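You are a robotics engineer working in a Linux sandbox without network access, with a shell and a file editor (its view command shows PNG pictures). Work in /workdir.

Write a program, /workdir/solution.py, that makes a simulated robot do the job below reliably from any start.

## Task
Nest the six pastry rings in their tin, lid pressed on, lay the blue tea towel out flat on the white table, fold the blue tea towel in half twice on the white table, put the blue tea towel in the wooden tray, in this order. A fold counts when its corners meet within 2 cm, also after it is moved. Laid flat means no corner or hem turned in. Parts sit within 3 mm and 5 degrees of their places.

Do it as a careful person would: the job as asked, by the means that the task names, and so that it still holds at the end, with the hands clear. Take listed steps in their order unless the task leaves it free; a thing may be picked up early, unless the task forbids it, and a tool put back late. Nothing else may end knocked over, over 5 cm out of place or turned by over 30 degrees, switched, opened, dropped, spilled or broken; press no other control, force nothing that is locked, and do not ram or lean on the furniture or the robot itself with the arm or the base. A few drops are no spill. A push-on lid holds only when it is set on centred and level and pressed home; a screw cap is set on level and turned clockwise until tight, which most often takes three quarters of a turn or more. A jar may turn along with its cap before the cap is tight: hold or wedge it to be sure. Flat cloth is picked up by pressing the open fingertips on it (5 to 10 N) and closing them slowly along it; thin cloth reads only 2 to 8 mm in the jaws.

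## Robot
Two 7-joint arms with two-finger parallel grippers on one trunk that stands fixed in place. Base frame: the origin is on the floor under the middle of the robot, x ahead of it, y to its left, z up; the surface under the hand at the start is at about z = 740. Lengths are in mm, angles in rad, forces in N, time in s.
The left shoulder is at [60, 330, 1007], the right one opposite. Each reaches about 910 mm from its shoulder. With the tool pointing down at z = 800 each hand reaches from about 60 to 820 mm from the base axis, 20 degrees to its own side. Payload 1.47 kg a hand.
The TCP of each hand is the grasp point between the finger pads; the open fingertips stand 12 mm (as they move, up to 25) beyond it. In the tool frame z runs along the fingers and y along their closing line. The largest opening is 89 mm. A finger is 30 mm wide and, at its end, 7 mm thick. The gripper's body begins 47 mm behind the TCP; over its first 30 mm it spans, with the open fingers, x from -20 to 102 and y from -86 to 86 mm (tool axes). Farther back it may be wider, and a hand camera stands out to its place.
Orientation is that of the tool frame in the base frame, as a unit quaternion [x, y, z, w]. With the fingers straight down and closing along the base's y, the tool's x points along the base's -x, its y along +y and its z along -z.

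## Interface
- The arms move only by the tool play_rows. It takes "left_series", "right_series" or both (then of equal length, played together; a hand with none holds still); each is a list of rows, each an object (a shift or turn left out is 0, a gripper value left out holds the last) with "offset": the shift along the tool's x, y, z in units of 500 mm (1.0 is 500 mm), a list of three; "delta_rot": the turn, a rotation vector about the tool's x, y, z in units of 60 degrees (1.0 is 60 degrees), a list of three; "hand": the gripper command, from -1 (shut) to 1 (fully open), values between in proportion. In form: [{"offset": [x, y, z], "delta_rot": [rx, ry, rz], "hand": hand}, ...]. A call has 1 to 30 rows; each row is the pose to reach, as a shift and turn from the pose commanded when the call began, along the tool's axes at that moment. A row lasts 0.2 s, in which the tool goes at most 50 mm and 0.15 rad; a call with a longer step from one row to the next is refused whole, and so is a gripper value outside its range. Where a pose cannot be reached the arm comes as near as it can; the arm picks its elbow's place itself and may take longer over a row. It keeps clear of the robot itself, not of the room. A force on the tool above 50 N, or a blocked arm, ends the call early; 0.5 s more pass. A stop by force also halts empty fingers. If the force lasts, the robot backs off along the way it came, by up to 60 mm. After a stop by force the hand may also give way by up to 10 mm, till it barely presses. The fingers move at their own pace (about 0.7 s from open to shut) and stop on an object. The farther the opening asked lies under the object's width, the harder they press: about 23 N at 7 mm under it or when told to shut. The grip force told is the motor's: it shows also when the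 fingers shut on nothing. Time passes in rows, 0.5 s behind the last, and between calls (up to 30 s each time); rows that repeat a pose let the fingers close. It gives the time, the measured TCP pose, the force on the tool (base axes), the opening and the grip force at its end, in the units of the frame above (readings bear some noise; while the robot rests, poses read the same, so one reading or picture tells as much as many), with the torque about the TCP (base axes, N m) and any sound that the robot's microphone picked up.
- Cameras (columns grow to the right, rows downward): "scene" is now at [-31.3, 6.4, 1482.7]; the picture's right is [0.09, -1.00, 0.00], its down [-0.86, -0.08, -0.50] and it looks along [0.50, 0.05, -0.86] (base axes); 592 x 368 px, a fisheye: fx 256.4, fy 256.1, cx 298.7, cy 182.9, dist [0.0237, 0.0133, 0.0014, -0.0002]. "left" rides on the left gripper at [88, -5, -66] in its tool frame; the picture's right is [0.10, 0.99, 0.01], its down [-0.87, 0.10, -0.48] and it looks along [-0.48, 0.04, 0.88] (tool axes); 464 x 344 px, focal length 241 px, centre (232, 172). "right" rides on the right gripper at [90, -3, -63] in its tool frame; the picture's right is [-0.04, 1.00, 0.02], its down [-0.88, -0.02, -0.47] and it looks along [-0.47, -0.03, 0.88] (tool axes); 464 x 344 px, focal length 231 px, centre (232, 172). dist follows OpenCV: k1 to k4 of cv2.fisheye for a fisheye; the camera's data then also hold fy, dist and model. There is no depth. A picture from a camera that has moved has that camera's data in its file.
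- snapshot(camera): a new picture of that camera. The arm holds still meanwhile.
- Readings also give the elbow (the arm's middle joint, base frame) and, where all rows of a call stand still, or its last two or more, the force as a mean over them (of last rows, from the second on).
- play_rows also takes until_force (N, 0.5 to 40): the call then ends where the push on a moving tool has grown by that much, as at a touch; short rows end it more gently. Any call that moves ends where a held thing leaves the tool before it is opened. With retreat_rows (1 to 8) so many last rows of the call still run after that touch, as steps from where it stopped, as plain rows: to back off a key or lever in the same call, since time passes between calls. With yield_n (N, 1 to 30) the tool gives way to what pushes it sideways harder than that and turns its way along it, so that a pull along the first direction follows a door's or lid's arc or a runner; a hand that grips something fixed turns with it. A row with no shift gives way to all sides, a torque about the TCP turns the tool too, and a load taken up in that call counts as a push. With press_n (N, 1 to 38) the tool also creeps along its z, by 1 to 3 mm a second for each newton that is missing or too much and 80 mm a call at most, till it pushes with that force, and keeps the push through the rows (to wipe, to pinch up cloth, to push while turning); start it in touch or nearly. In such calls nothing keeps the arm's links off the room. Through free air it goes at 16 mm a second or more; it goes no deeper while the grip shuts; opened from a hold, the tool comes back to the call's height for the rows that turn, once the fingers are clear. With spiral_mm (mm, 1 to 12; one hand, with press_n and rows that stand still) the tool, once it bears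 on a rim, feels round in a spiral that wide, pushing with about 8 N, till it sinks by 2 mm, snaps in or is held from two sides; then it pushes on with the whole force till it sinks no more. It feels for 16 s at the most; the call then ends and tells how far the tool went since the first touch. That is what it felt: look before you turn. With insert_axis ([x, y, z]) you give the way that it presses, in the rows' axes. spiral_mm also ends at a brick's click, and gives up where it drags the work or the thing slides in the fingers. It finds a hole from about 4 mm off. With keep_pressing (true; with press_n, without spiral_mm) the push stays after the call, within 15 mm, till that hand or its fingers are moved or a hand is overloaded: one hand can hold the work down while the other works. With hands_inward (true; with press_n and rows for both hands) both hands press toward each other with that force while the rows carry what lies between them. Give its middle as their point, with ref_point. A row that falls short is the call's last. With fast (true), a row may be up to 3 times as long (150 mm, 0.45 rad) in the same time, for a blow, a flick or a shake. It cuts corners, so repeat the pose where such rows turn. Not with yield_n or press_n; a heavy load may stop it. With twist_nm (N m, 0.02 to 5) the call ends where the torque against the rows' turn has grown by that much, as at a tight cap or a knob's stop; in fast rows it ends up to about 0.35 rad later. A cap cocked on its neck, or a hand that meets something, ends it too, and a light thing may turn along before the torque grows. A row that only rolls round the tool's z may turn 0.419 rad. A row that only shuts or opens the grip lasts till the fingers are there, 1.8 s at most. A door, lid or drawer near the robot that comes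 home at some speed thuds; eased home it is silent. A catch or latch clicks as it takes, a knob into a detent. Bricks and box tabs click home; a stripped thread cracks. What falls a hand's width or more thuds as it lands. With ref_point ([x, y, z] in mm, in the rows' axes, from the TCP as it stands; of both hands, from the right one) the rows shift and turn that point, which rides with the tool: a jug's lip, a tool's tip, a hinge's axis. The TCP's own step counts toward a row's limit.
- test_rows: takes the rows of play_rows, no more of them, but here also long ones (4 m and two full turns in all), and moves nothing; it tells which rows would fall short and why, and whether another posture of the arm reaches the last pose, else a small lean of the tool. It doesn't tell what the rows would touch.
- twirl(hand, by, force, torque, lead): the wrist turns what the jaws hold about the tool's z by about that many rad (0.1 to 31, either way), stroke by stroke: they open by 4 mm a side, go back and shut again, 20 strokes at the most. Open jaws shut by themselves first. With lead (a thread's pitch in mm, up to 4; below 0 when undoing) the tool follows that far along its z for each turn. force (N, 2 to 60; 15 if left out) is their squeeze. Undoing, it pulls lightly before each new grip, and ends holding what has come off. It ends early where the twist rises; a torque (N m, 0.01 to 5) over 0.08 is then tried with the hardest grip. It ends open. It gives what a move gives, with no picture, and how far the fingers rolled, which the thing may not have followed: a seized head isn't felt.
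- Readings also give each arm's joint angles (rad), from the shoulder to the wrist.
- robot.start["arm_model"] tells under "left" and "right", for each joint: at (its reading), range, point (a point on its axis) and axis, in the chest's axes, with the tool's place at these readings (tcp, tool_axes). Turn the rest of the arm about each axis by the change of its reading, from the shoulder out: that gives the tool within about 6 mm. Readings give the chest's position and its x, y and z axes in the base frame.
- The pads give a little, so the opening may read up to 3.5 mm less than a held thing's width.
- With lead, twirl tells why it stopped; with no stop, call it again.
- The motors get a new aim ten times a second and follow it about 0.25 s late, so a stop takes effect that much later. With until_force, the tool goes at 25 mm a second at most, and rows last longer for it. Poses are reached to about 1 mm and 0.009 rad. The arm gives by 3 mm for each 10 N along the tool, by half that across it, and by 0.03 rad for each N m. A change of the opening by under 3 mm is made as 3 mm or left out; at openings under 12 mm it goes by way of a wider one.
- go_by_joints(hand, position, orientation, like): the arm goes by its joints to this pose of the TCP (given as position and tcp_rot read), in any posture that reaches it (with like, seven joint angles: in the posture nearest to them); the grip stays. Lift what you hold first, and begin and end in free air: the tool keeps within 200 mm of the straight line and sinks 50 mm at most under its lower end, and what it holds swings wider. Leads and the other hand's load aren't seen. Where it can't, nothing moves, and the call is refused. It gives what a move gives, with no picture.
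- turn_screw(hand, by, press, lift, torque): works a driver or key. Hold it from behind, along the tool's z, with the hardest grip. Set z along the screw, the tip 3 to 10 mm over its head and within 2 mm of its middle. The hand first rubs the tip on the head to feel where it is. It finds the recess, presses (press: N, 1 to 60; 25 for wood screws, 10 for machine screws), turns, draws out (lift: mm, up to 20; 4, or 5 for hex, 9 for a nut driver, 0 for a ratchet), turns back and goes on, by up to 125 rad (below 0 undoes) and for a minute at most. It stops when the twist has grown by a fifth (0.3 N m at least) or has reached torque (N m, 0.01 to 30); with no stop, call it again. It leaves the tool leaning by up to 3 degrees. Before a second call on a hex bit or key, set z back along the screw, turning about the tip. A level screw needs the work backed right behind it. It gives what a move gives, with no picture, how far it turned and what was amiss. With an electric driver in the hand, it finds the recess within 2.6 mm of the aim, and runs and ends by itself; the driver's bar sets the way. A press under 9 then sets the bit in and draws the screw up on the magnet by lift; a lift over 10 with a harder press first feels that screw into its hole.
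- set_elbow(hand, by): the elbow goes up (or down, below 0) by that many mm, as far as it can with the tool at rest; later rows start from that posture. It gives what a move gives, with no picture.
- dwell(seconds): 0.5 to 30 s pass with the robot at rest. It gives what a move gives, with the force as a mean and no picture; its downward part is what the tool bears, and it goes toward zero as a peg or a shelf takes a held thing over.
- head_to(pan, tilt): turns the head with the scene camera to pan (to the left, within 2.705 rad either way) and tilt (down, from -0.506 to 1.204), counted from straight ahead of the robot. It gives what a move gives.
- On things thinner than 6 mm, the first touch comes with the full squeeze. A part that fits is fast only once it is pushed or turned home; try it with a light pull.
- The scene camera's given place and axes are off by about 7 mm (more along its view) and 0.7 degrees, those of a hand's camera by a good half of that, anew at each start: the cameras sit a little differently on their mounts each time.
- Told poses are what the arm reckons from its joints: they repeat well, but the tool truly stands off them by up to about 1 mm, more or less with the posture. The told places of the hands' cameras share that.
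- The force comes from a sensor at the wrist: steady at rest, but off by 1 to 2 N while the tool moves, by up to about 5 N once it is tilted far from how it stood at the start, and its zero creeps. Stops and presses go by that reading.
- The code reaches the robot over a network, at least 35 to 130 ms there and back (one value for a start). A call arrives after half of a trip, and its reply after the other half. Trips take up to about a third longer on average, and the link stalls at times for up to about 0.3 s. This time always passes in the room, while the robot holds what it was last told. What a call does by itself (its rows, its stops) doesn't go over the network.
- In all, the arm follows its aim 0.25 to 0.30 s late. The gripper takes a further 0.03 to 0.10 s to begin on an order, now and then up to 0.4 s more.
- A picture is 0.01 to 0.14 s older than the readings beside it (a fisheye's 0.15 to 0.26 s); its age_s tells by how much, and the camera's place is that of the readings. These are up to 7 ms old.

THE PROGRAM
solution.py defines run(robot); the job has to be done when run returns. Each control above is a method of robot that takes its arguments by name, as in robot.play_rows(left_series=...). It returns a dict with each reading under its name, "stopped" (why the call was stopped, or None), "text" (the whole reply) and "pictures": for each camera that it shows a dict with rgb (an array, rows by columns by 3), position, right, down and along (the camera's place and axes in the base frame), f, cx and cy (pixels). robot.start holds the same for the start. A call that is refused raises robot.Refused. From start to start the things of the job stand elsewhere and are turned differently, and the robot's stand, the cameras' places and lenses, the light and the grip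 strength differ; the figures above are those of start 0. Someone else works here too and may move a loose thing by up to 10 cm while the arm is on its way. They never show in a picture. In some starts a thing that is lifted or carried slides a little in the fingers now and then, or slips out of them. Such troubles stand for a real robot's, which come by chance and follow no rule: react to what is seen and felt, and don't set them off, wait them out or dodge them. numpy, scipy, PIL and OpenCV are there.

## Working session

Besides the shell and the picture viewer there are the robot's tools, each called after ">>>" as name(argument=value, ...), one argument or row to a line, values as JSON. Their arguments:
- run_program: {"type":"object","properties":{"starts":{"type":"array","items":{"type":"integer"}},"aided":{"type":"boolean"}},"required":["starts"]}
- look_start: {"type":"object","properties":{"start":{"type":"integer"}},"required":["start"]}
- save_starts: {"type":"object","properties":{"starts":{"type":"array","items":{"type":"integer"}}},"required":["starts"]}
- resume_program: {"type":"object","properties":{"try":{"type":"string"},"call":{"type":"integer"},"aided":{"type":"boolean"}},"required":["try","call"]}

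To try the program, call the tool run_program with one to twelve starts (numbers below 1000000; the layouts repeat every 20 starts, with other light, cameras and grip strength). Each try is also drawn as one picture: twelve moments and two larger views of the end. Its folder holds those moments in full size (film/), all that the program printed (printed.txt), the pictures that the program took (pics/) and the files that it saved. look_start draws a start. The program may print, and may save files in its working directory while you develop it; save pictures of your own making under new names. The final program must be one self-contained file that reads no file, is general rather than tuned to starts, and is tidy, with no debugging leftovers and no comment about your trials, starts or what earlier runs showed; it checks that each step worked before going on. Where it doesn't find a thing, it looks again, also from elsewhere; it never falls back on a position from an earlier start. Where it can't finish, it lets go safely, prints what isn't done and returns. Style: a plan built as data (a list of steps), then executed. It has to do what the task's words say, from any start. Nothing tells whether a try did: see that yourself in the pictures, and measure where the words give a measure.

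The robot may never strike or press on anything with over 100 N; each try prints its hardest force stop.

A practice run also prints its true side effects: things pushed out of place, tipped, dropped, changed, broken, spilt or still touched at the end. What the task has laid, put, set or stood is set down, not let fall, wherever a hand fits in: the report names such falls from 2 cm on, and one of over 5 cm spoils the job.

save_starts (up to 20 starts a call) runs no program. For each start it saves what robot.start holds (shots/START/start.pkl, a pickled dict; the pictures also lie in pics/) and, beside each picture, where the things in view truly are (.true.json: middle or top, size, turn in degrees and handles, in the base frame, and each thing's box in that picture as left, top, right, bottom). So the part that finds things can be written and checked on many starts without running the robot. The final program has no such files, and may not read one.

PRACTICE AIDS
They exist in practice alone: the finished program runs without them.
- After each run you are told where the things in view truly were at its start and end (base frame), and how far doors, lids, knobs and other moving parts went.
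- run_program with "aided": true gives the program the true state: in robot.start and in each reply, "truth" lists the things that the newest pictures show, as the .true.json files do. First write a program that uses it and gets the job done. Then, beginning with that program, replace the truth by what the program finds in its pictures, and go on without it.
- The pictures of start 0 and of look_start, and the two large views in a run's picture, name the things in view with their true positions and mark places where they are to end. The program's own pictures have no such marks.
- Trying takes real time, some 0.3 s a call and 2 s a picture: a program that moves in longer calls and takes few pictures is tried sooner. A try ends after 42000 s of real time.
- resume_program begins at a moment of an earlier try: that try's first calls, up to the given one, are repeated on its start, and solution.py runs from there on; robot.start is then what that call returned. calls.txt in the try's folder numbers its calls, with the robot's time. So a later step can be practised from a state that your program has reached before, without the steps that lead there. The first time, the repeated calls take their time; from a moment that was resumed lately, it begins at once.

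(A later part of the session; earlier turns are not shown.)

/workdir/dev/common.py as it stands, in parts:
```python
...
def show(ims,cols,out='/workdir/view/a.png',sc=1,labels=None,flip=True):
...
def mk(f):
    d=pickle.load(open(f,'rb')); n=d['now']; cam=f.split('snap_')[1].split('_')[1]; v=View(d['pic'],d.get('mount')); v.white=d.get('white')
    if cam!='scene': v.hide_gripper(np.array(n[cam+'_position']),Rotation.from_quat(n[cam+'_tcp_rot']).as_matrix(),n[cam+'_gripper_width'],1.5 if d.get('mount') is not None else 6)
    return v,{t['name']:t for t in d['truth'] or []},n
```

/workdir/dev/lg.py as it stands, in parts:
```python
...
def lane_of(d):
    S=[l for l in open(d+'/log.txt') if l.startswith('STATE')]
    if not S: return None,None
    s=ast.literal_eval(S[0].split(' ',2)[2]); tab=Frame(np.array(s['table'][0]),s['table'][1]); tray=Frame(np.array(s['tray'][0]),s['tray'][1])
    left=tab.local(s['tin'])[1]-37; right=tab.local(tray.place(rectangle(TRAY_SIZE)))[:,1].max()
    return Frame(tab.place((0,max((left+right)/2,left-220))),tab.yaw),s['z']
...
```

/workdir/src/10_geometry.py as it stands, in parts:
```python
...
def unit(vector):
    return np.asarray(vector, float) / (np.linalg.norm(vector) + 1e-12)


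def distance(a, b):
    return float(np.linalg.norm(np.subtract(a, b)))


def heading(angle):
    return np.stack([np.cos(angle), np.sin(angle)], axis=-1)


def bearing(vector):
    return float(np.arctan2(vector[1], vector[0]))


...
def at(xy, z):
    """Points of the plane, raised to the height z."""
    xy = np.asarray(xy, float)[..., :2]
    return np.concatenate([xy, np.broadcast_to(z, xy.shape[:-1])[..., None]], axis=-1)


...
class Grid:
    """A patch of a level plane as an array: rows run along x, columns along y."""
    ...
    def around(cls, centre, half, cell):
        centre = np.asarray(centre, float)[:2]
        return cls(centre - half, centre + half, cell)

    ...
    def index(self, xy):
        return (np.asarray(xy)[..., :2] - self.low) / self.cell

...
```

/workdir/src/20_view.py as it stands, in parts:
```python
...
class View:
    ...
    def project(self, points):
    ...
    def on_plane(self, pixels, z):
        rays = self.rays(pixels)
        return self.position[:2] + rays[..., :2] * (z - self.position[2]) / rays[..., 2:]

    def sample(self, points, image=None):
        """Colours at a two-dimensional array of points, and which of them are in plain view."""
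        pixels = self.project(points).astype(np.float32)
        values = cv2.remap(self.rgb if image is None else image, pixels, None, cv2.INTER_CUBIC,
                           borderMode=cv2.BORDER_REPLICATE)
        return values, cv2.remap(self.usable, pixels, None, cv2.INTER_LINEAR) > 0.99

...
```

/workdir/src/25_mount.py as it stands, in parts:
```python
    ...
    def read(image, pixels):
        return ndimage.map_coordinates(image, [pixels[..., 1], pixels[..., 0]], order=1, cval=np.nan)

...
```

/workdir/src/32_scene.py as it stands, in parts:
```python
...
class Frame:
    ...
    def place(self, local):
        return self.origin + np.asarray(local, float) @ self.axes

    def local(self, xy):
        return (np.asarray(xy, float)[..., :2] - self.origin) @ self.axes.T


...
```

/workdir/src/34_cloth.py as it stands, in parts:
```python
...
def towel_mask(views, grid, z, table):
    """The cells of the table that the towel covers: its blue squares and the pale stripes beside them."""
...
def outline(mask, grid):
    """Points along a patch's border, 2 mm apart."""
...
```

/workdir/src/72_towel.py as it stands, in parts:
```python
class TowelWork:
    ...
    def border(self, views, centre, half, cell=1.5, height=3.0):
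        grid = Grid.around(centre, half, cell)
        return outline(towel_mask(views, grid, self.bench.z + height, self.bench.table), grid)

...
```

```bash
cd /workdir && cat dev/x_base.py dev/ed.py dev/lg.py dev/tv.py dev/mos.py dev/hv.py; ls dev runs | head -150
```

```text
# ---- experiment helpers (never in the final program)
import time, pickle
LOG=open('log.txt','w')
def log(*a): print(*a,file=LOG,flush=True)
def r1(a): return np.round(np.asarray(a,float),1).tolist()
TRUTH={}
_call=Rig.call
STATE=dict(n=0,calls=0,tag='')
def call(self,control,**kw):
    t=time.time(); r=_call(self,control,**kw); STATE['calls']+=1
    for th in (r.get('truth') or []): TRUTH[th['name']]=th
    if control=='snapshot':
        STATE['n']+=1
        pickle.dump(dict(pic=r['pictures'][kw['camera']],truth=r.get('truth'),mount=self.mount.get(kw['camera']),white=self.white.get(kw['camera']),now={k:v for k,v in self.now.items() if k not in('pictures','truth')}),open('snap_%03d_%s_%s.pkl'%(STATE['n'],kw['camera'],STATE['tag']),'wb'))
        log('  #%d snap %d %s'%(STATE['calls'],STATE['n'],kw['camera']))
    elif 'left_position' in r:
        hs=[h for h in HANDS if h+'_series' in kw or kw.get('hand')==h]
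        log('  #%d'%STATE['calls'],control[:4],len(kw.get(hs[0]+'_series',[])) if hs else '',{k:v for k,v in kw.items() if 'series' not in k and k not in('like','orientation')} or '','t=%.0f real %.1f'%(r['time'],time.time()-t),(r['stopped'] or '')[-110:-40],'REACH '+r['text'][max(0,r['text'].find('out of reach')-40):][:230] if 'out of reach' in r['text'] else '','HEARD '+r['text'].split('heard')[1][:20] if 'heard' in r['text'] else '',*[(h[0],r1(r[h+'_position']),r[h+'_contact_force'],r[h+'_gripper_width']) for h in hs])
    return r
Rig.call=call
def snap(g,cam,tag=''):
    STATE['tag']=tag; v=g.look(cam); STATE['tag']=''; return v
def towel(tag=''):
    t=TRUTH['blue tea towel']; c=np.array(t['own_corners'])
    log('TOWEL',tag,c.astype(int).tolist(),'open',t['lies_open'],'top',t['top_z'],'sides',[int(distance(c[i],c[(i+1)%4])) for i in range(4)],{k:v for k,v in t.items() if k not in('name','centre','corners','own_corners','lies_open','top_z','box')})
    return c
def begin(robot):
    for th in (robot.start.get('truth') or []): TRUTH[th['name']]=th
    return Rig(robot)
_paths=Rig.paths
def paths(self,goals,step,hold=0):
    P=_paths(self,goals,step,hold); n=len(next(iter(P.values())))
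    Q={h:P.get(h,[self.aim[h]]*n) for h in HANDS}
    c=min(clearance(a,b) for a,b in zip(Q['left'],Q['right'])); sl=min(arm_slack(h,t) for h in P for t in P[h])
    if c<25 or sl<-6: log('  ! clearance %.0f slack %.0f'%(c,sl))
    return P
Rig.paths=paths
def sub(path, old, new, cnt=1):
    s=open(path).read(); assert old in s,(path,old[:60]); open(path,'w').write(s.replace(old,new,cnt))
def between(path,a,b,new):
    s=open(path).read(); i=s.index(a); j=s.index(b,i) if b else len(s); open(path,'w').write(s[:i]+new+s[j:])
H='src/70_hands.py'; T='src/72_towel.py'; C='src/34_cloth.py'; B='src/50_bench.py'; P='src/90_plan.py'; R='src/40_rig.py'; TIN='src/60_tin.py'
import sys,re,ast,numpy as np
# compact log in lane coordinates
exec(open('/workdir/dev/common.py').read())
def lane_of(d):
    S=[l for l in open(d+'/log.txt') if l.startswith('STATE')]
    if not S: return None,None
    s=ast.literal_eval(S[0].split(' ',2)[2]); tab=Frame(np.array(s['table'][0]),s['table'][1]); tray=Frame(np.array(s['tray'][0]),s['tray'][1])
    left=tab.local(s['tin'])[1]-37; right=tab.local(tray.place(rectangle(TRAY_SIZE)))[:,1].max()
    return Frame(tab.place((0,max((left+right)/2,left-220))),tab.yaw),s['z']
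def loc(lane,z,c): c=np.array(c,float); return ' '.join('%d,%d,%d'%(*np.round(lane.local(p)),round(p[2]-z)) for p in c)
if __name__=='__main__':
  for d in sys.argv[1:]:
    lane,z=lane_of(d); print('==',d); on=False; call=''; sn=''
    if lane is None: continue
    for l in open(d+'/log.txt'):
        on|=l.startswith('STATE')
        m=re.match(r'  #(\d+)( snap (\d+))?',l)
        if m:
            call=m[1]; sn=m[3] or sn
            if on and re.search('left the tool|force on the tool|blocked',l): print('   ',re.sub(r'\s+',' ',l)[:200])
        if on and 'out of reach' in l: print('   #'+call,l.split(' ')[0],l[l.find('(row'):][:80].strip())
        if not on or not re.match('<|STUCK|STEP|TOWEL',l) or re.match('< (take_tip|take_any|take_low|open|lay|fold|sheet|put|check|hang |take_dia|take_short|take_next|find_tray|slide)|TOWEL hang',l): continue
        l=l.strip().replace('(., ','').replace(' -> None','').replace(', ',',').replace('< ','').replace(' {}','')
        if l.startswith('hanging'): l=l.split('TOWEL')[0]
        l=re.sub(r'Tip\((\[.*?\])',lambda m:'(%d,%d'%tuple(lane.local(eval(m[1]))),l)
        l=re.sub(r'Frame\((\[.*?\]) (.*?)\)',lambda m:'F(%.0f,%.0f %.1f)'%(*lane.local(eval(m[1])),float(m[2])-np.degrees(lane.yaw)),l)
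        l=re.sub(r'\(array.*?Sheet\((\[\[.*?\]\])',lambda m:' '.join('%.0f,%.0f'%tuple(p) for p in lane.local(np.array(eval(m[1]))+0.5*np.sign(eval(m[1])))),l)
        l=re.sub(r'TOWEL([^\[]*)(\[\[.*?\]\])',lambda m:'T'+m[1]+loc(lane,z,eval(m[2])),l)
        l=re.sub(r',\{(left|right):[-0-9.]+(,right:[-0-9.]+)?\}','',l).replace('.00','').replace('left','L').replace('right','R')
        if l.startswith('gather'): l='gather '+l.split()[-1]
        print('s'+sn,l[:190])
# tv.py half cell cols run:snap ... : top views about the spot the hand pinched next (from the log), with the jaws' path
exec(open('/workdir/dev/lg.py').read().replace("__name__=='__main__'","0"))
half,cell,cols=map(float,sys.argv[1:4]); ims=[]; labs=[]
for a in sys.argv[4:]:
    r,n=a.split(':'); d=glob.glob('/workdir/runs/'+r.replace('_','_start'))[0]; lane,z=lane_of(d); f=glob.glob(d+'/snap_%03d_*'%int(n))[0]
    v,tr,now=mk(f); L=open(d+'/log.txt').read().split(' snap %d '%int(n))[1].split('\n')
    k=[i for i,l in enumerate(L) if 'press_n' in l]; pts=[eval(re.findall(r"\('[lr]', (\[.*?\])",L[i])[-1]) for i in (k[0]-1,k[0])] if k else []
    c=v.on_plane(np.array([v.picture['cx'],v.picture['cy']]),z) if half>150 or not pts else pts[0][:2]
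    if 'scene' in f: c=lane.place((220,0))
    G=Grid.around(c,half,cell); im,seen=v.sample(at(G.xy,z+3)); im=np.clip(im*190/np.percentile(im,90)*seen[...,None],0,255).astype(np.uint8).copy()
    ix=lambda p:tuple(int(round(x)) for x in G.index(p)[::-1])
    try:
        for p in outline(towel_mask([v],G,z+3,lane),G)[::2]: cv2.circle(im,ix(p),0,(0,255,0),-1)
    except Stuck: pass
    for p,col in zip(pts,((255,255,0),(255,128,0))): cv2.circle(im,ix(p),3,col,-1)
    for p in tr.get('blue tea towel',{}).get('own_corners',[]): cv2.circle(im,ix(v.on_plane(v.project(np.array(p)),z+3)),3,(255,0,0),-1)
    ims.append(im); labs.append(a)
show(ims,int(cols),labels=labs)
# mos.py depth half cell cols run:snap+snap ... : lane-aligned top mosaics
exec(open('/workdir/dev/lg.py').read().replace("__name__=='__main__'","0"))
def views(a):
    r,n=a.split(':'); d=glob.glob('/workdir/runs/'+r.replace('_','_start'))[0]; lane,z=lane_of(d)
    V=[mk(glob.glob(d+'/snap_%03d_*'%int(k))[0]) for k in n.split('+')]
    return lane,z,[v[0] for v in V],V[-1][1]
if __name__=='__main__':
  dep,half,cell,cols=sys.argv[1:5]; ims=[]; dep=eval(dep); dep=dep if isinstance(dep,tuple) else (dep,0)
  for a in sys.argv[5:]:
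    lane,z,V,tr=views(a); G=Grid.around(dep,np.array(eval(half)),float(cell)); P=at(lane.place(G.xy),z+4); im=0;W=1e-60
    for v in V:
        c,s=v.sample(P); w=s/np.linalg.norm(P-v.position,axis=-1)**12; im=im+c/(v.white if v.white is not None else table_white(v))*200*w[...,None]; W=W+w
    im=np.clip(im/W[...,None],0,255).astype(np.uint8).copy()
    for p in tr['blue tea towel']['own_corners']: cv2.circle(im,tuple(int(round(x)) for x in G.index(lane.local(p))[::-1]),2,(255,0,0),-1)
    ims.append(im)
  show(ims,int(cols),labels=sys.argv[5:])
exec(open('/workdir/dev/mos.py').read().replace("__name__=='__main__':\n  dep","0:\n  dep"))
ims=[];labs=[]
for a in sys.argv[1:]:
    lane,z,V,tr=views(a); G=Grid((0,-230),(520,230),2.0); P=at(lane.place(np.stack([np.full(G.shape,180),G.xy[...,1]],-1)),z+G.xy[...,0])
    im,s=V[0].sample(P); ims.append(im*190/np.percentile(im,90)); labs.append(a)
show(ims,7,labels=labs)
dev:
base0.py
base1.py
common.py
ed.py
geo.py
hv.py
lanes.py
lay.py
lay2.py
lg.py
lg.sh
lim.py
mk.sh
mkres.sh
mkx.sh
mont.py
mos.py
overview.py
par.py
pinches.py
pm.py
t1.py
t2.py
t3.py
t4.py
t5.py
t6.py
t7.py
t8.py
t9.py
t_cal.py
t_cal2.py
t_coarse.py
t_mount.py
top.py
tv.py
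x1.py
x10.py
x11.py
x11h.py
x12.py
x13.py
x13h.py
x14.py
x15.py
x15h.py
x16.py
x17.py
x18.py
x19.py
x2.py
x3.py
x4.py
x5.py
x5h.py
x6.py
x7.py
x8.py
x9.py
x_base.py
y1.py
y2.py
y3.py
y4.py
y5.py
y6.py
y_base.py
yr.py
z1.py
z10.py
z11.py
z12.py
z2.py
z3.py
z4.py
z5.py
z6.py
z7.py
z8.py
z9.py

runs:
002_start0
003_start0
003_start11
003_start17
004_start13
004_start8
005_start0
006_start0
007_start0
008_start0
009_start0
010_start0
011_start0
012_start0
013_start0
014_start0
015_start0
016_start0
017_start0
018_start0
019_start0
020_start0
021_start0
022_start0
023_start0
024_start0
025_start0
026_start0
027_start20
027_start21
027_start22
027_start23
027_start24
027_start25
027_start26
027_start27
027_start28
027_start29
028_start1
028_start3
029_start11
029_start13
029_start17
029_start5
029_start6
029_start8
030_start1
030_start11
030_start13
030_start17
031_start0
032_start1
032_start10
032_start12
032_start18
032_start4
032_start8
033_start10
033_start12
033_start18
033_start2
034_start10
035_start10
036_start0
036_start12
036_start18
036_start3
```

```bash
cd /workdir && ls -t dev/z*.py | head -14; for f in dev/z12.py dev/z11.py dev/z10.py dev/z9.py; do echo "=== $f"; cat $f; done; nproc
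```

```text
dev/z12.py
dev/z11.py
dev/z10.py
dev/z9.py
dev/z8.py
dev/z7.py
dev/z6.py
dev/z4.py
dev/z5.py
dev/z3.py
dev/z2.py
dev/z1.py
=== dev/z12.py
def exp(b,w):
    rig,hands,lane=b.rig,w.hands,w.lane
    def shape():
        c=fit_sheet(w.survey(270,260),lane.yaw).corners; print('  diag NR-FL minus NL-FR %.1f'%(distance(c[0],c[2])-distance(c[1],c[3])),lane.local(c).round().tolist()); rep('flat',()); assert distance(c[0],c[2])>540; return c
    for pull,pair in ((9,(2,0)),(14,(2,0)),(20,(2,0))):
        c=shape(); ends=dict(zip(HANDS,c[list(pair)])); mid=c.mean(0)
        def pad(h,inset,z=0,op=0):
            out=unit(ends[h]-mid); yaw=easy_yaw(h,ends[h],bearing(out)+np.pi/2,SIDE[h]*np.pi*0.5)
            return shifted(hands.resting(h,ends[h]-inset*out,yaw,(0,0),op),z=z)
        hands.carry({h:[pad(h,60,60),pad(h,55,2),pad(h,16,0)] for h in HANDS},opening=0,step=25)
        rig.move({h:[pad(h,16)]*5+[pad(h,16-pull)]*3 for h in HANDS},step=3,press_n=5); print([rig.force(h) for h in HANDS])
        rig.move({h:[pad(h,16-3)] for h in HANDS},step=3,hold=2,press_n=5)
        hands.carry({h:pad(h,13,60) for h in HANDS})
    shape()
    w.fold(); rep('folded')
=== dev/z11.py
def exp(b,w):
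    rig,hands,lane=b.rig,w.hands,w.lane
    def tipsat(border,end): 
        t={h:farthest_tip(border,(end,SIDE[h])@lane.axes).place for h in HANDS}; print('  seen',[r1(lane.local(x)) for x in t.values()]); return t
    if VAR=='F':
        t=tipsat(w.survey(70,150),-1)
        assert w.take_corners(w.survey(450,150),1); rep('taken')
        hands.carry(w.abreast(400,110,268)); span=hands.stretch(345); print(span); span-=3
        f=Frame((t['left']+t['right'])/2,bearing(t['left']-t['right'])-np.pi/2); sg=1
    else:
        assert w.take_corners(w.survey(70,150),-1); rep('taken')
        span=w.hang(265,(1,1))+3; print(span+3)
        hands.carry(together(*[w.abreast(d,h,span) for d,h in ((-45,HANG),(-45,420),(60,370),(250,240),(440,125))])); rep('trailed',('scene',)+HANDS)
        tc=np.array(TRUTH['blue tea towel']['own_corners']); low=tc[np.argsort(tc[:,2])[:2],:2]; low=low[np.argsort(-low[:,1])]
        f=Frame(low.mean(0),bearing(low[0]-low[1])-np.pi/2); sg=-1
    def over(ahead,h,lean,tu=1): return {hd:hands.spot(hd,f.place((25+ahead,SIDE[hd]*span/2)),h,f.yaw+SIDE[hd]*tu*np.pi/2,(lean,0)@f.axes) for hd in HANDS}
    hands.carry(together(over(230,160,0),over(110,110,0)),step=20); rep('over',HANDS)
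    tu=1 if sg>0 else 0.5
    hands.carry(together(over(60,70,0.2*sg),over(20,40,0.4*sg,(1+tu)/2)),step=15); rep('near',HANDS)
    hands.carry(over(0,20 if sg>0 else 17,0.5 if sg>0 else -0.4,tu),step=10,hold=1); rep('down',('right',))
    hands.release(HANDS,30); rep('opened',HANDS)
    if sg>0: hands.carry(over(-25,50,0.5),opening=70)
    else: rig.shift(HANDS,z=35,opening=60)
    hands.carry(over(20,130,0),opening=OPEN); rep('released',HANDS)
    # pat
    pat={hd:[shifted(hands.resting(hd,f.place((a,SIDE[hd]*(165-a))),f.yaw+SIDE[hd]*np.pi/4,(0,0),0),z=z) for a,z in ((45,30),(40,6),(10,3))] for hd in HANDS}
    hands.carry({h:p[0] for h,p in pat.items()},opening=0); hands.carry(pat,step=12); rig.shift(HANDS,hold=10,press_n=8); rig.shift(HANDS,z=100,step=20); rig.grip(HANDS,OPEN); rep('patted',HANDS)
=== dev/z10.py
def exp(b,w):
    rig,hands,lane=b.rig,w.hands,w.lane
    corners = w.sheet(0).corners; rep('flat')
    left, right = corners[2:].mean(axis=0), corners[:2].mean(axis=0)
    crease = Frame((left + right) / 2, bearing(left - right) - np.pi / 2)
    span, drop = distance(left, right) - 32, TOWEL_LENGTH / 2
    print(r1(lane.local(np.array([left,right]))))
    hands.gather({hand: (crease.place((-3, SIDE[hand] * span / 2)), crease.yaw + SIDE[hand] * np.pi / 2, (0.0, 0.0)) for hand in HANDS}, 46)
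    hands.carry({hand: shifted(rig.aim[hand], -2 * SIDE[hand] * crease.axes[1], drop - 20) for hand in HANDS})
    end=drop+75; span-=3
    for k in range(3):
        held= partial(w.abreast, span=span)
        hands.carry(held(200, drop + 25),step=25)
        if k==1:
            s=hands.stretch(330); print('span',span,s); span=s-1.5; held= partial(w.abreast, span=span); hands.carry(held(200, drop + 25))
        rep('hung',('scene',)+HANDS)
        if k<2:
            hands.carry(together(held(-45, drop + 25), held(-45, drop - 50)),step=25); rep('out')
            hands.carry(held(40, drop - 75),step=25); rep('edge')
        else:
            hands.carry(together(held(-45, drop + 25), held(-45, 70)),step=25); rep('out')
            hands.carry(held(60, 55),step=25); rep('edge')
        hands.carry(held(end - 110, 55, lean=-0.2),step=25); rep('mid')
        hands.carry(held(end - 30, 25, lean=-0.5),step=25); rep('down',HANDS)
=== dev/z9.py
def gaps(c): return [int(distance(c[i],c[j])) for i in range(4) for j in range(i)]
def clasp(self,hand,place,inward,yaw,tilt):
    def jaws(ahead,height,width):
        return tips_at(place+(ahead+np.cos(tilt)*width/2)*inward,self.bench.z+height+np.sin(tilt)*width/2,yaw,tilt*inward,width)
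    B=30; du,dz=B*np.sin(tilt),-B*np.cos(tilt)
    self.carry({hand:[jaws(-15,50,OPEN),jaws(-15,dz,OPEN)]},step=20,opening=OPEN)
    self.carry({hand:[jaws(u+du,z+dz,OPEN) for u,z in ((2,0),(6,12),(12,23),(21,33))]},step=7)
    snap(self.rig,hand,'raised')
    widths=np.linspace(OPEN,0,9)[1:]
    self.carry({hand:[jaws(21+du,33+dz,w) for w in widths]},opening=widths)
    self.holding.add(hand)
def exp(b,w):
    rig,hands,lane=b.rig,w.hands,w.lane
    def rep(tag,cams=('right',)):
        vs=[snap(rig,cam,tag) for cam in cams]; c=towel(tag+' call %d'%STATE['calls']); print(tag,max(gaps(c)),np.c_[lane.local(c),c[:,2]-b.z].round().astype(int).tolist(),[rig.opening(h) for h in HANDS]); return vs
    c=w.sheet(1).corners
    src=Frame((c[0]+c[3])/2,bearing(c[3]-c[0])-np.pi/2); dst=Frame(lane.place((-24,-10)),lane.yaw)
    def pads(f,z=0): return {h:shifted(hands.resting(h,f.place((110,SIDE[h]*135)),f.yaw+SIDE[h]*np.pi/2,(0,0),50),z=z) for h in HANDS}
    hands.carry(together(pads(src,60),pads(src,3)),opening=50)
    rig.move(together(pads(src,3),pads(src,3),pads(src,3),pads(dst,3)),step=12,press_n=3)
    rig.shift(HANDS,z=100)
    c=dst.place(src.local(c)); rep('slid'); print(lane.local(c).round().tolist())
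    edge=Frame(c[3],bearing(c[2]-c[3])); width=distance(c[2],c[3])
    swing=-np.pi/2; turns=(2.5,1)
    hands.carry(together(*[w.abreast(130,150,290,turns,swing=part*swing) for part in (0.5,1)]),step=45)
    hands.carry({'left':hands.spot('left',c[2],100),'right':hands.spot('right',c[3],100)})
    clasp(hands,'right',lane.place((-19,lane.local(c[3])[1])),-lane.axes[1],lane.yaw-np.pi,TILT)
    rep('clasped')
    hands.scoop({'left':Tip(c[2],unit((-1,-1)@edge.axes),1.57)},{'left':edge.yaw+0.75*np.pi},46,rise=1.5)
    ins={'left':(28,28),'right':(30,5)}
    span=width-33-3
    held=partial(w.abreast,span=span,turns=(3,1),tilts=(0.25,0)); depth=130
    hands.carry(together(held(depth,200,swing=swing),*[held(depth,335,swing=p*swing) for p in (1,.8,.6,.4,.2,0)]),step=25)
    rep('hung',('scene',))
    if np.sort(np.array(TRUTH['blue tea towel']['own_corners'])[:,2])[2]<b.z+280: return
    hands.carry(together(held(-45,335),held(-45,250),held(40,225),held(325,125)),step=25)
    def lower(vs):
        border=w.border(vs,lane.place((100,0)),220)
        t={h:farthest_tip(border,(-1,SIDE[h]*0.6)@lane.axes) for h in HANDS}; print('  seen',[r1(lane.local(x.place)) for x in t.values()])
        return t
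    lower(rep('trailed',HANDS))
    def line():
        tc=np.array(TRUTH['blue tea towel']['own_corners']); low=tc[np.argsort(tc[:,2])[:2]].mean(0)[:2]
        return Frame(low+width/2*lane.axes[1],lane.yaw)
    def st(f,ahead,h,lean,tu=turns): return {hd:hands.spot(hd,f.place((ahead+ins[hd][0],SIDE[hd]*(width/2-ins[hd][1]))),h,f.yaw+SIDE[hd]*t*np.pi/2,(lean,-0.25*(hd=='left'))@f.axes) for hd,t in zip(HANDS,tu)}
    f=line(); hands.carry(together(st(f,110,110,0,(3,1)),st(f,60,85,0.2),st(f,20,50,0.4)),step=15,hold=1)
    lower(rep('near',HANDS)); f=line()
    hands.carry(st(f,0,20,0.5),step=10,hold=1); rep('down')
    hands.release(HANDS,30); hands.carry(st(f,-25,50,0.5),opening=70); hands.carry(st(f,20,130,0))
    rep('released',HANDS)
    print(w.sheet(2))
2
```

```bash
cd /workdir && cat dev/common.py; ls runs | tail -62 | tr '\n' ' '; ls runs/*/snap*take_any_tip* | wc -l; ls runs/*/snap*take_any_tip* | cut -d/ -f2 | uniq -c; cat dev/pm.py dev/pinches.py; df -h . | tail -1
```

```text
import sys,glob,pickle,json,time
for _f in sorted(glob.glob('/workdir/src/*.py')): exec(compile(open(_f).read(),_f,'exec'))
def shot(i):
    s=pickle.load(open(f'/workdir/shots/{i}/start.pkl','rb')); th={}
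    for c in ('scene','left','right'):
        for t in json.load(open(f'/workdir/shots/{i}/pics/000_{c}.true.json'))['things']: th[t['name']]=t
    return s,th
def load(f):
    d=pickle.load(open(f,'rb')); return d['pic'],{t['name']:t for t in d['truth'] or []},d['now']
def show(ims,cols,out='/workdir/view/a.png',sc=1,labels=None,flip=True):
    o=[]
    for k,im in enumerate(ims):
        im=np.clip(im,0,255).astype(np.uint8)
        if im.ndim==2: im=np.dstack([im]*3)
        if flip: im=im[::-1,::-1]
        im=cv2.resize(np.ascontiguousarray(im[:,:,::-1]),None,fx=sc,fy=sc,interpolation=cv2.INTER_AREA if sc<1 else cv2.INTER_CUBIC)
        if labels is not None: cv2.putText(im,str(labels[k]),(4,14),0,0.45,(0,255,255),1)
        o.append(im)
    H=max(i.shape[0] for i in o);W=max(i.shape[1] for i in o)
    o=[cv2.copyMakeBorder(i,0,H-i.shape[0],0,W-i.shape[1],0) for i in o]
    while len(o)%cols: o.append(np.zeros_like(o[0]))
    cv2.imwrite(out,np.vstack([np.hstack(o[j:j+cols]) for j in range(0,len(o),cols)]))
def alltruth(d):
    t={}
    for f in sorted(glob.glob(d+'/snap*.pkl'))[:13][::-1]: t.update(load(f)[1])
    return t
def mk(f):
    d=pickle.load(open(f,'rb')); n=d['now']; cam=f.split('snap_')[1].split('_')[1]; v=View(d['pic'],d.get('mount')); v.white=d.get('white')
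    if cam!='scene': v.hide_gripper(np.array(n[cam+'_position']),Rotation.from_quat(n[cam+'_tcp_rot']).as_matrix(),n[cam+'_gripper_width'],1.5 if d.get('mount') is not None else 6)
    return v,{t['name']:t for t in d['truth'] or []},n
027_start25 027_start26 027_start27 027_start28 027_start29 028_start1 028_start3 029_start11 029_start13 029_start17 029_start5 029_start6 029_start8 030_start1 030_start11 030_start13 030_start17 031_start0 032_start1 032_start10 032_start12 032_start18 032_start4 032_start8 033_start10 033_start12 033_start18 033_start2 034_start10 035_start10 036_start0 036_start12 036_start18 036_start3 036_start5 036_start7 037_start18 038_start18 039_start18 040_start18 041_start18 042_start18 043_start18 044_start18 045_start18 046_start0 047_start18 048_start18 049_start18 050_start18 051_start1 051_start10 051_start11 051_start12 051_start5 051_start8 052_start11 053_start8 054_start8 055_start8 056_start8 057_start8 62
      2 030_start1
      2 030_start11
      2 030_start13
      2 030_start17
      2 033_start10
      2 033_start12
      2 033_start2
      3 036_start0
      3 036_start12
      2 036_start18
      2 036_start3
      6 036_start5
      2 036_start7
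     10 051_start10
      6 051_start11
      2 051_start12
      9 051_start5
      3 051_start8
import sys, cv2, numpy as np, pickle
# usage: pm.py out scale cols pkl-files...
out,sc,cols=sys.argv[1],float(sys.argv[2]),int(sys.argv[3])
ims=[]
for f in sys.argv[4:]:
    im=pickle.load(open(f,'rb'))['pic']['rgb'][:,:,::-1]; im=cv2.resize(im,None,fx=sc,fy=sc,interpolation=cv2.INTER_CUBIC if sc>1 else cv2.INTER_AREA)
    cv2.putText(im,f.split('/')[-1][5:-4],(4,14),0,0.45,(0,255,255),1); ims.append(im)
H=max(i.shape[0] for i in ims);W=max(i.shape[1] for i in ims)
ims=[cv2.copyMakeBorder(i,0,H-i.shape[0],0,W-i.shape[1],0) for i in ims]
while len(ims)%cols: ims.append(np.zeros_like(ims[0]))
cv2.imwrite(out,np.vstack([np.hstack(ims[j:j+cols]) for j in range(0,len(ims),cols)]))
import re,glob,sys,collections,numpy as np
R=collections.defaultdict(list)
for d in sorted(sum([glob.glob('/workdir/runs/%s_start*'%p) for p in sys.argv[1:]],[])):
    try: L=open(d+'/log.txt').read().split('\n')
    except: continue
    L=[l for l in L if l.startswith('  #')]
    for i,l in enumerate(L[:-2]):
        if "'press_n': 7" in l:
            g=lambda l:{m[0]:(eval(m[1]),eval(m[2]),float(m[3])) for m in re.findall(r"\('([lr])', (\[.*?\]), (\[.*?\]), ([0-9.]+)\)",l)}
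            a,b,c=g(L[i-1]),g(l),g(L[i+1])
            for h in b:
                if h in a and h in c:
                    sh=np.linalg.norm(np.subtract(a[h][0],b[h][0])[:2]); R[(round(a[h][2]/2)*2,'scoop' if sh>10 else 'gather',len(b))].append(c[h][2])
for k in sorted(R): print(k,len(R[k]),' '.join('%.1f'%x for x in sorted(R[k])))
/dev/vda        252G  3.9G   78G   5% /
```

```bash
cd /workdir && cat > dev/t10.py <<'E'
exec(open('/workdir/dev/lg.py').read().replace("__name__=='__main__'","0"))
def wedge(border,i,n0=4,n1=24):
    S=[border[(i+w*np.arange(n0,n1))%len(border)] for w in (1,-1)]
    M=[s.mean(0) for s in S]; W=[unit(np.linspace(-1,1,len(s))@s) for s in S]
    inward=unit(W[0]+W[1]); sg=np.sign(W[0][0]*W[1][1]-W[0][1]*W[1][0])
    A=[heading(bearing(inward)-sg*np.pi/4),heading(bearing(inward)+sg*np.pi/4)]
    off=np.r_[(S[0]-M[0])@A[1],(S[1]-M[1])@A[0]]
    c=(M[1]@A[0])*A[0]+(M[0]@A[1])*A[1]
    return c,inward,np.sqrt((off**2).mean()),distance(c,border[i]),np.arccos(W[0]@W[1])
ims=[];labs=[]
seen=set()
for f in sorted(glob.glob('/workdir/runs/*/snap*take_any_tip*')):
    d=f.rsplit('/',1)[0]; first=d not in seen; seen.add(d)
    if first!=(sys.argv[1]=='1'): continue
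    v,tr,now=mk(f)
    if 'blue tea towel' not in tr: continue
    lane,z=lane_of(d)
    if lane is None: continue
    G=Grid.around(lane.place((240,0)),300,1.5)
    try: b=outline(towel_mask([v],G,z+3,lane),G)
    except Stuck: continue
    C=np.array(tr['blue tea towel']['own_corners'])
    chord = np.roll(b, -12, axis=0) - np.roll(b, 12, axis=0); out = b - np.roll(b, 12, axis=0)
    sense = np.sign(cv2.contourArea(b.astype(np.float32), oriented=True))
    bulge = sense * (out[:, 0] * chord[:, 1] - out[:, 1] * chord[:, 0]) / (np.linalg.norm(chord, axis=1) + 1e-9)
    pk=np.flatnonzero((bulge > 9) & (bulge == ndimage.maximum_filter1d(bulge, 21, mode="wrap")))
    im,s=v.sample(at(G.xy,z+3)); im=np.clip(im*190/np.percentile(im,90)*s[...,None],0,255).astype(np.uint8).copy(); ix=lambda p:tuple(int(round(x)) for x in G.index(p)[::-1])
    R=sorted([wedge(b,i) for i in pk],key=lambda r:r[2]+0.2*abs(r[3]-3))
    print(d[-11:],f.split('snap_')[1][:3],' '.join('%s(%d,%d %.1f %.0f %.1f)'%('*' if (np.linalg.norm(C-at(c,z+2),axis=1)).min()<15 else '',*lane.local(c),m,bl,a) for c,_,m,bl,a in R[:4]))
    for p in C: cv2.circle(im,ix(v.on_plane(v.project(p),z+3)),3,(255,0,0),-1)
    for k,r in enumerate(R[:3]): cv2.circle(im,ix(r[0]),8,[(0,255,0),(255,255,0),(255,128,0)][k],1)
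    ims.append(im); labs.append(d[-11:])
show(ims[:15],5,labels=labs,sc=0.85)
E
python3 dev/t10.py 0 | head -30; python3 dev/t10.py 1
```

```text
/030_start1 061 (228,-119 1.6 7 1.4) (360,88 1.9 9 1.6) *(155,-86 3.0 4 1.1) *(363,14 2.4 8 1.9)
030_start11 043 (183,-196 1.2 2 1.4) *(356,-28 1.8 6 1.7) (359,47 2.7 12 2.0) *(136,-122 3.3 10 2.1)
030_start13 043 (213,19 1.1 2 1.6) *(179,-127 1.3 6 1.6) (382,29 1.6 9 1.6) (227,-167 2.5 8 2.0)
030_start17 048 (202,-142 1.0 4 1.4) (282,-206 1.5 10 1.7) (207,36 2.3 7 1.9) (417,76 4.5 6 0.8)
033_start10 046 (265,-213 1.4 7 1.5) *(208,-171 2.5 1 1.2) (386,30 2.6 5 1.2)
033_start12 048 (186,-191 0.6 5 1.6) *(402,-23 1.6 4 1.4) (221,45 1.4 8 1.7) (393,49 2.4 10 1.9)
/033_start2 048 (390,79 1.1 2 1.4) (263,-132 1.3 3 1.4) *(208,-87 1.5 1 1.4) (227,59 1.9 6 1.3)
/036_start0 053 (218,-162 1.0 8 1.7) (97,1 1.4 7 1.4) (232,115 2.6 12 2.0) (418,13 2.7 13 1.9)
/036_start0 061 (43,-124 0.4 4 1.5) (211,76 1.6 9 1.8) (408,-9 2.6 7 2.0) (7,-20 3.8 13 2.2)
036_start12 055 (71,183 1.6 6 1.8) *(411,176 1.2 8 1.7) (157,265 1.6 9 1.5) (64,128 3.8 14 2.2)
036_start12 062 (417,-48 1.6 7 1.6) *(125,67 3.3 2 2.0) (438,-23 2.2 11 1.8) (173,103 3.7 11 2.2)
036_start18 074 (253,112 1.2 9 1.7) (252,-120 1.7 8 1.7) (38,-42 2.6 8 2.0) (91,-134 2.5 10 1.9)
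/036_start3 070 (14,79 0.8 5 1.6) (366,105 0.8 7 1.7) *(92,134 1.2 8 1.6) (177,-111 1.7 6 1.8)
/036_start5 053 (375,-99 1.9 3 1.3) (173,-69 1.9 4 1.3) (452,24 2.0 9 1.4) *(85,53 2.7 8 2.0)
/036_start5 057 (218,145 0.6 6 1.6) *(175,27 2.0 7 1.9) (418,20 2.1 9 1.9) (269,-97 3.3 12 2.1)
/036_start5 061 (447,-28 1.2 10 1.7) (292,64 2.1 6 1.4) (172,-96 2.0 9 1.9) (155,53 6.2 16 2.7)
/036_start5 065 *(157,43 0.7 4 1.5) (441,81 0.5 7 1.6) (157,-40 1.0 9 1.6) (476,-3 1.3 9 1.7)
/036_start5 072 *(206,122 1.0 6 1.7) *(144,-116 1.2 7 1.6) (339,-244 2.2 3 1.3) (325,248 2.2 9 1.9)
/036_start7 051 (114,310 0.7 5 1.5) (308,296 1.1 7 1.7) (149,74 2.0 5 1.9) (100,195 2.3 5 2.0)
051_start10 054 (390,54 1.5 9 1.4) (265,-219 2.6 2 1.1) *(207,-169 2.6 5 1.3) (313,70 2.3 10 2.0)
051_start10 057 (389,55 1.4 6 1.4) *(206,-171 2.0 2 1.4) (271,-217 1.8 6 1.4) (315,71 2.7 11 2.0)
051_start10 060 *(205,-172 1.8 4 1.5) (269,-217 1.7 6 1.4) *(388,57 2.0 5 1.3) (315,72 3.1 10 2.1)
051_start10 063 (268,-218 1.5 5 1.4) *(204,-172 1.9 5 1.6) (388,55 1.9 8 1.3) (315,72 3.2 11 2.1)
051_start10 066 (268,-218 1.4 7 1.5) (389,55 1.5 7 1.3) *(203,-173 2.2 5 1.7) (316,73 3.4 11 2.2)
051_start10 069 (266,-218 1.6 6 1.4) *(388,56 2.0 5 1.3) *(204,-172 2.3 4 1.7) (205,27 2.8 13 2.0)
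051_start10 072 (266,-219 1.4 5 1.4) (389,55 1.4 7 1.4) *(203,-172 2.3 5 1.8) (203,26 2.6 12 2.0)
051_start10 075 (267,-217 1.2 5 1.5) (389,56 1.5 6 1.3) *(203,-171 2.3 4 1.8) (200,26 2.6 13 2.0)
051_start10 078 (267,-217 1.1 5 1.4) (390,55 1.5 6 1.3) *(203,-173 2.2 6 1.8) (318,75 4.2 12 2.3)
051_start11 050 *(57,9 1.3 4 1.4) (338,-199 0.8 8 1.6) (340,149 1.7 7 1.8) (408,129 3.6 9 2.2)
051_start11 053 (173,154 2.6 11 2.0) (327,86 3.2 12 2.1) (78,65 3.3 12 2.1)
/030_start1 060 *(166,-81 0.8 3 1.5) (377,102 2.5 7 1.2) (386,19 2.2 9 1.9) (253,-125 2.3 12 2.0)
030_start11 042 (200,-189 0.9 6 1.5) (180,44 1.2 7 1.7) *(142,-111 2.2 8 1.9) (382,70 2.2 10 1.4)
030_start13 042 (415,46 1.4 3 1.4) (237,40 2.2 6 1.5) (192,-110 2.7 3 1.1) (217,3 3.8 13 2.2)
030_start17 047 (198,-147 1.6 2 1.3) (211,26 1.7 6 1.4) (412,77 2.0 6 1.3) (435,37 3.2 14 2.1)
033_start10 045 (412,49 0.9 2 1.5) (368,-196 1.2 7 1.7) (239,21 2.1 11 1.8) (235,-178 4.3 2 0.8)
033_start12 047 (241,56 2.1 5 1.3) (185,-183 1.5 10 1.8) (381,-103 2.1 7 1.8) (392,32 3.8 5 0.9)
/033_start2 047 *(204,-87 0.7 5 1.6) (408,76 1.2 7 1.4) (243,89 1.3 6 1.4) (367,-100 2.7 12 2.0)
/036_start0 045 (159,-150 1.0 5 1.7) *(390,-69 1.4 7 1.5) (392,14 2.1 8 1.3) (338,-148 2.2 11 1.9)
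036_start12 045 (186,-195 1.0 5 1.7) *(405,-24 1.2 5 1.5) (394,44 2.5 9 1.8) (360,-134 2.9 11 1.8)
036_start18 048 (190,66 1.0 6 1.5) *(128,-92 1.8 2 1.3) (334,65 1.6 8 1.6) (214,-167 3.7 3 1.0)
/036_start3 058 *(148,-70 1.3 4 1.4) (229,-143 1.3 6 1.8) (377,97 1.5 7 1.6) (205,95 1.6 9 1.8)
/036_start5 049 (187,60 0.9 6 1.5) *(127,-99 1.5 3 1.3) (192,-144 1.8 3 1.5) *(337,60 1.8 7 1.6)
/036_start7 041 (208,36 0.9 4 1.7) (379,50 1.7 6 1.4) (157,-141 1.4 9 1.7) (303,-139 2.8 9 2.0)
051_start10 051 (267,-225 2.1 6 1.3) (388,57 1.7 8 1.3) *(206,-171 2.5 4 1.2) (311,68 2.3 11 2.0)
051_start11 045 (182,-196 1.3 3 1.4) *(357,-27 1.9 5 1.7) (360,48 2.7 13 2.0) *(136,-123 3.3 11 2.1)
051_start12 044 (184,-194 0.7 6 1.7) *(403,-23 1.2 6 1.6) (393,44 2.5 8 1.8) (221,42 2.2 10 1.9)
/051_start5 044 (189,61 1.0 5 1.5) *(126,-97 1.5 3 1.3) (337,60 2.0 9 1.7) (214,-175 3.9 6 0.9)
/051_start8 043 (385,61 2.5 6 1.9) (236,109 2.7 10 2.0) (230,-114 2.9 13 2.0) *(162,-53 5.0 6 0.7)
```

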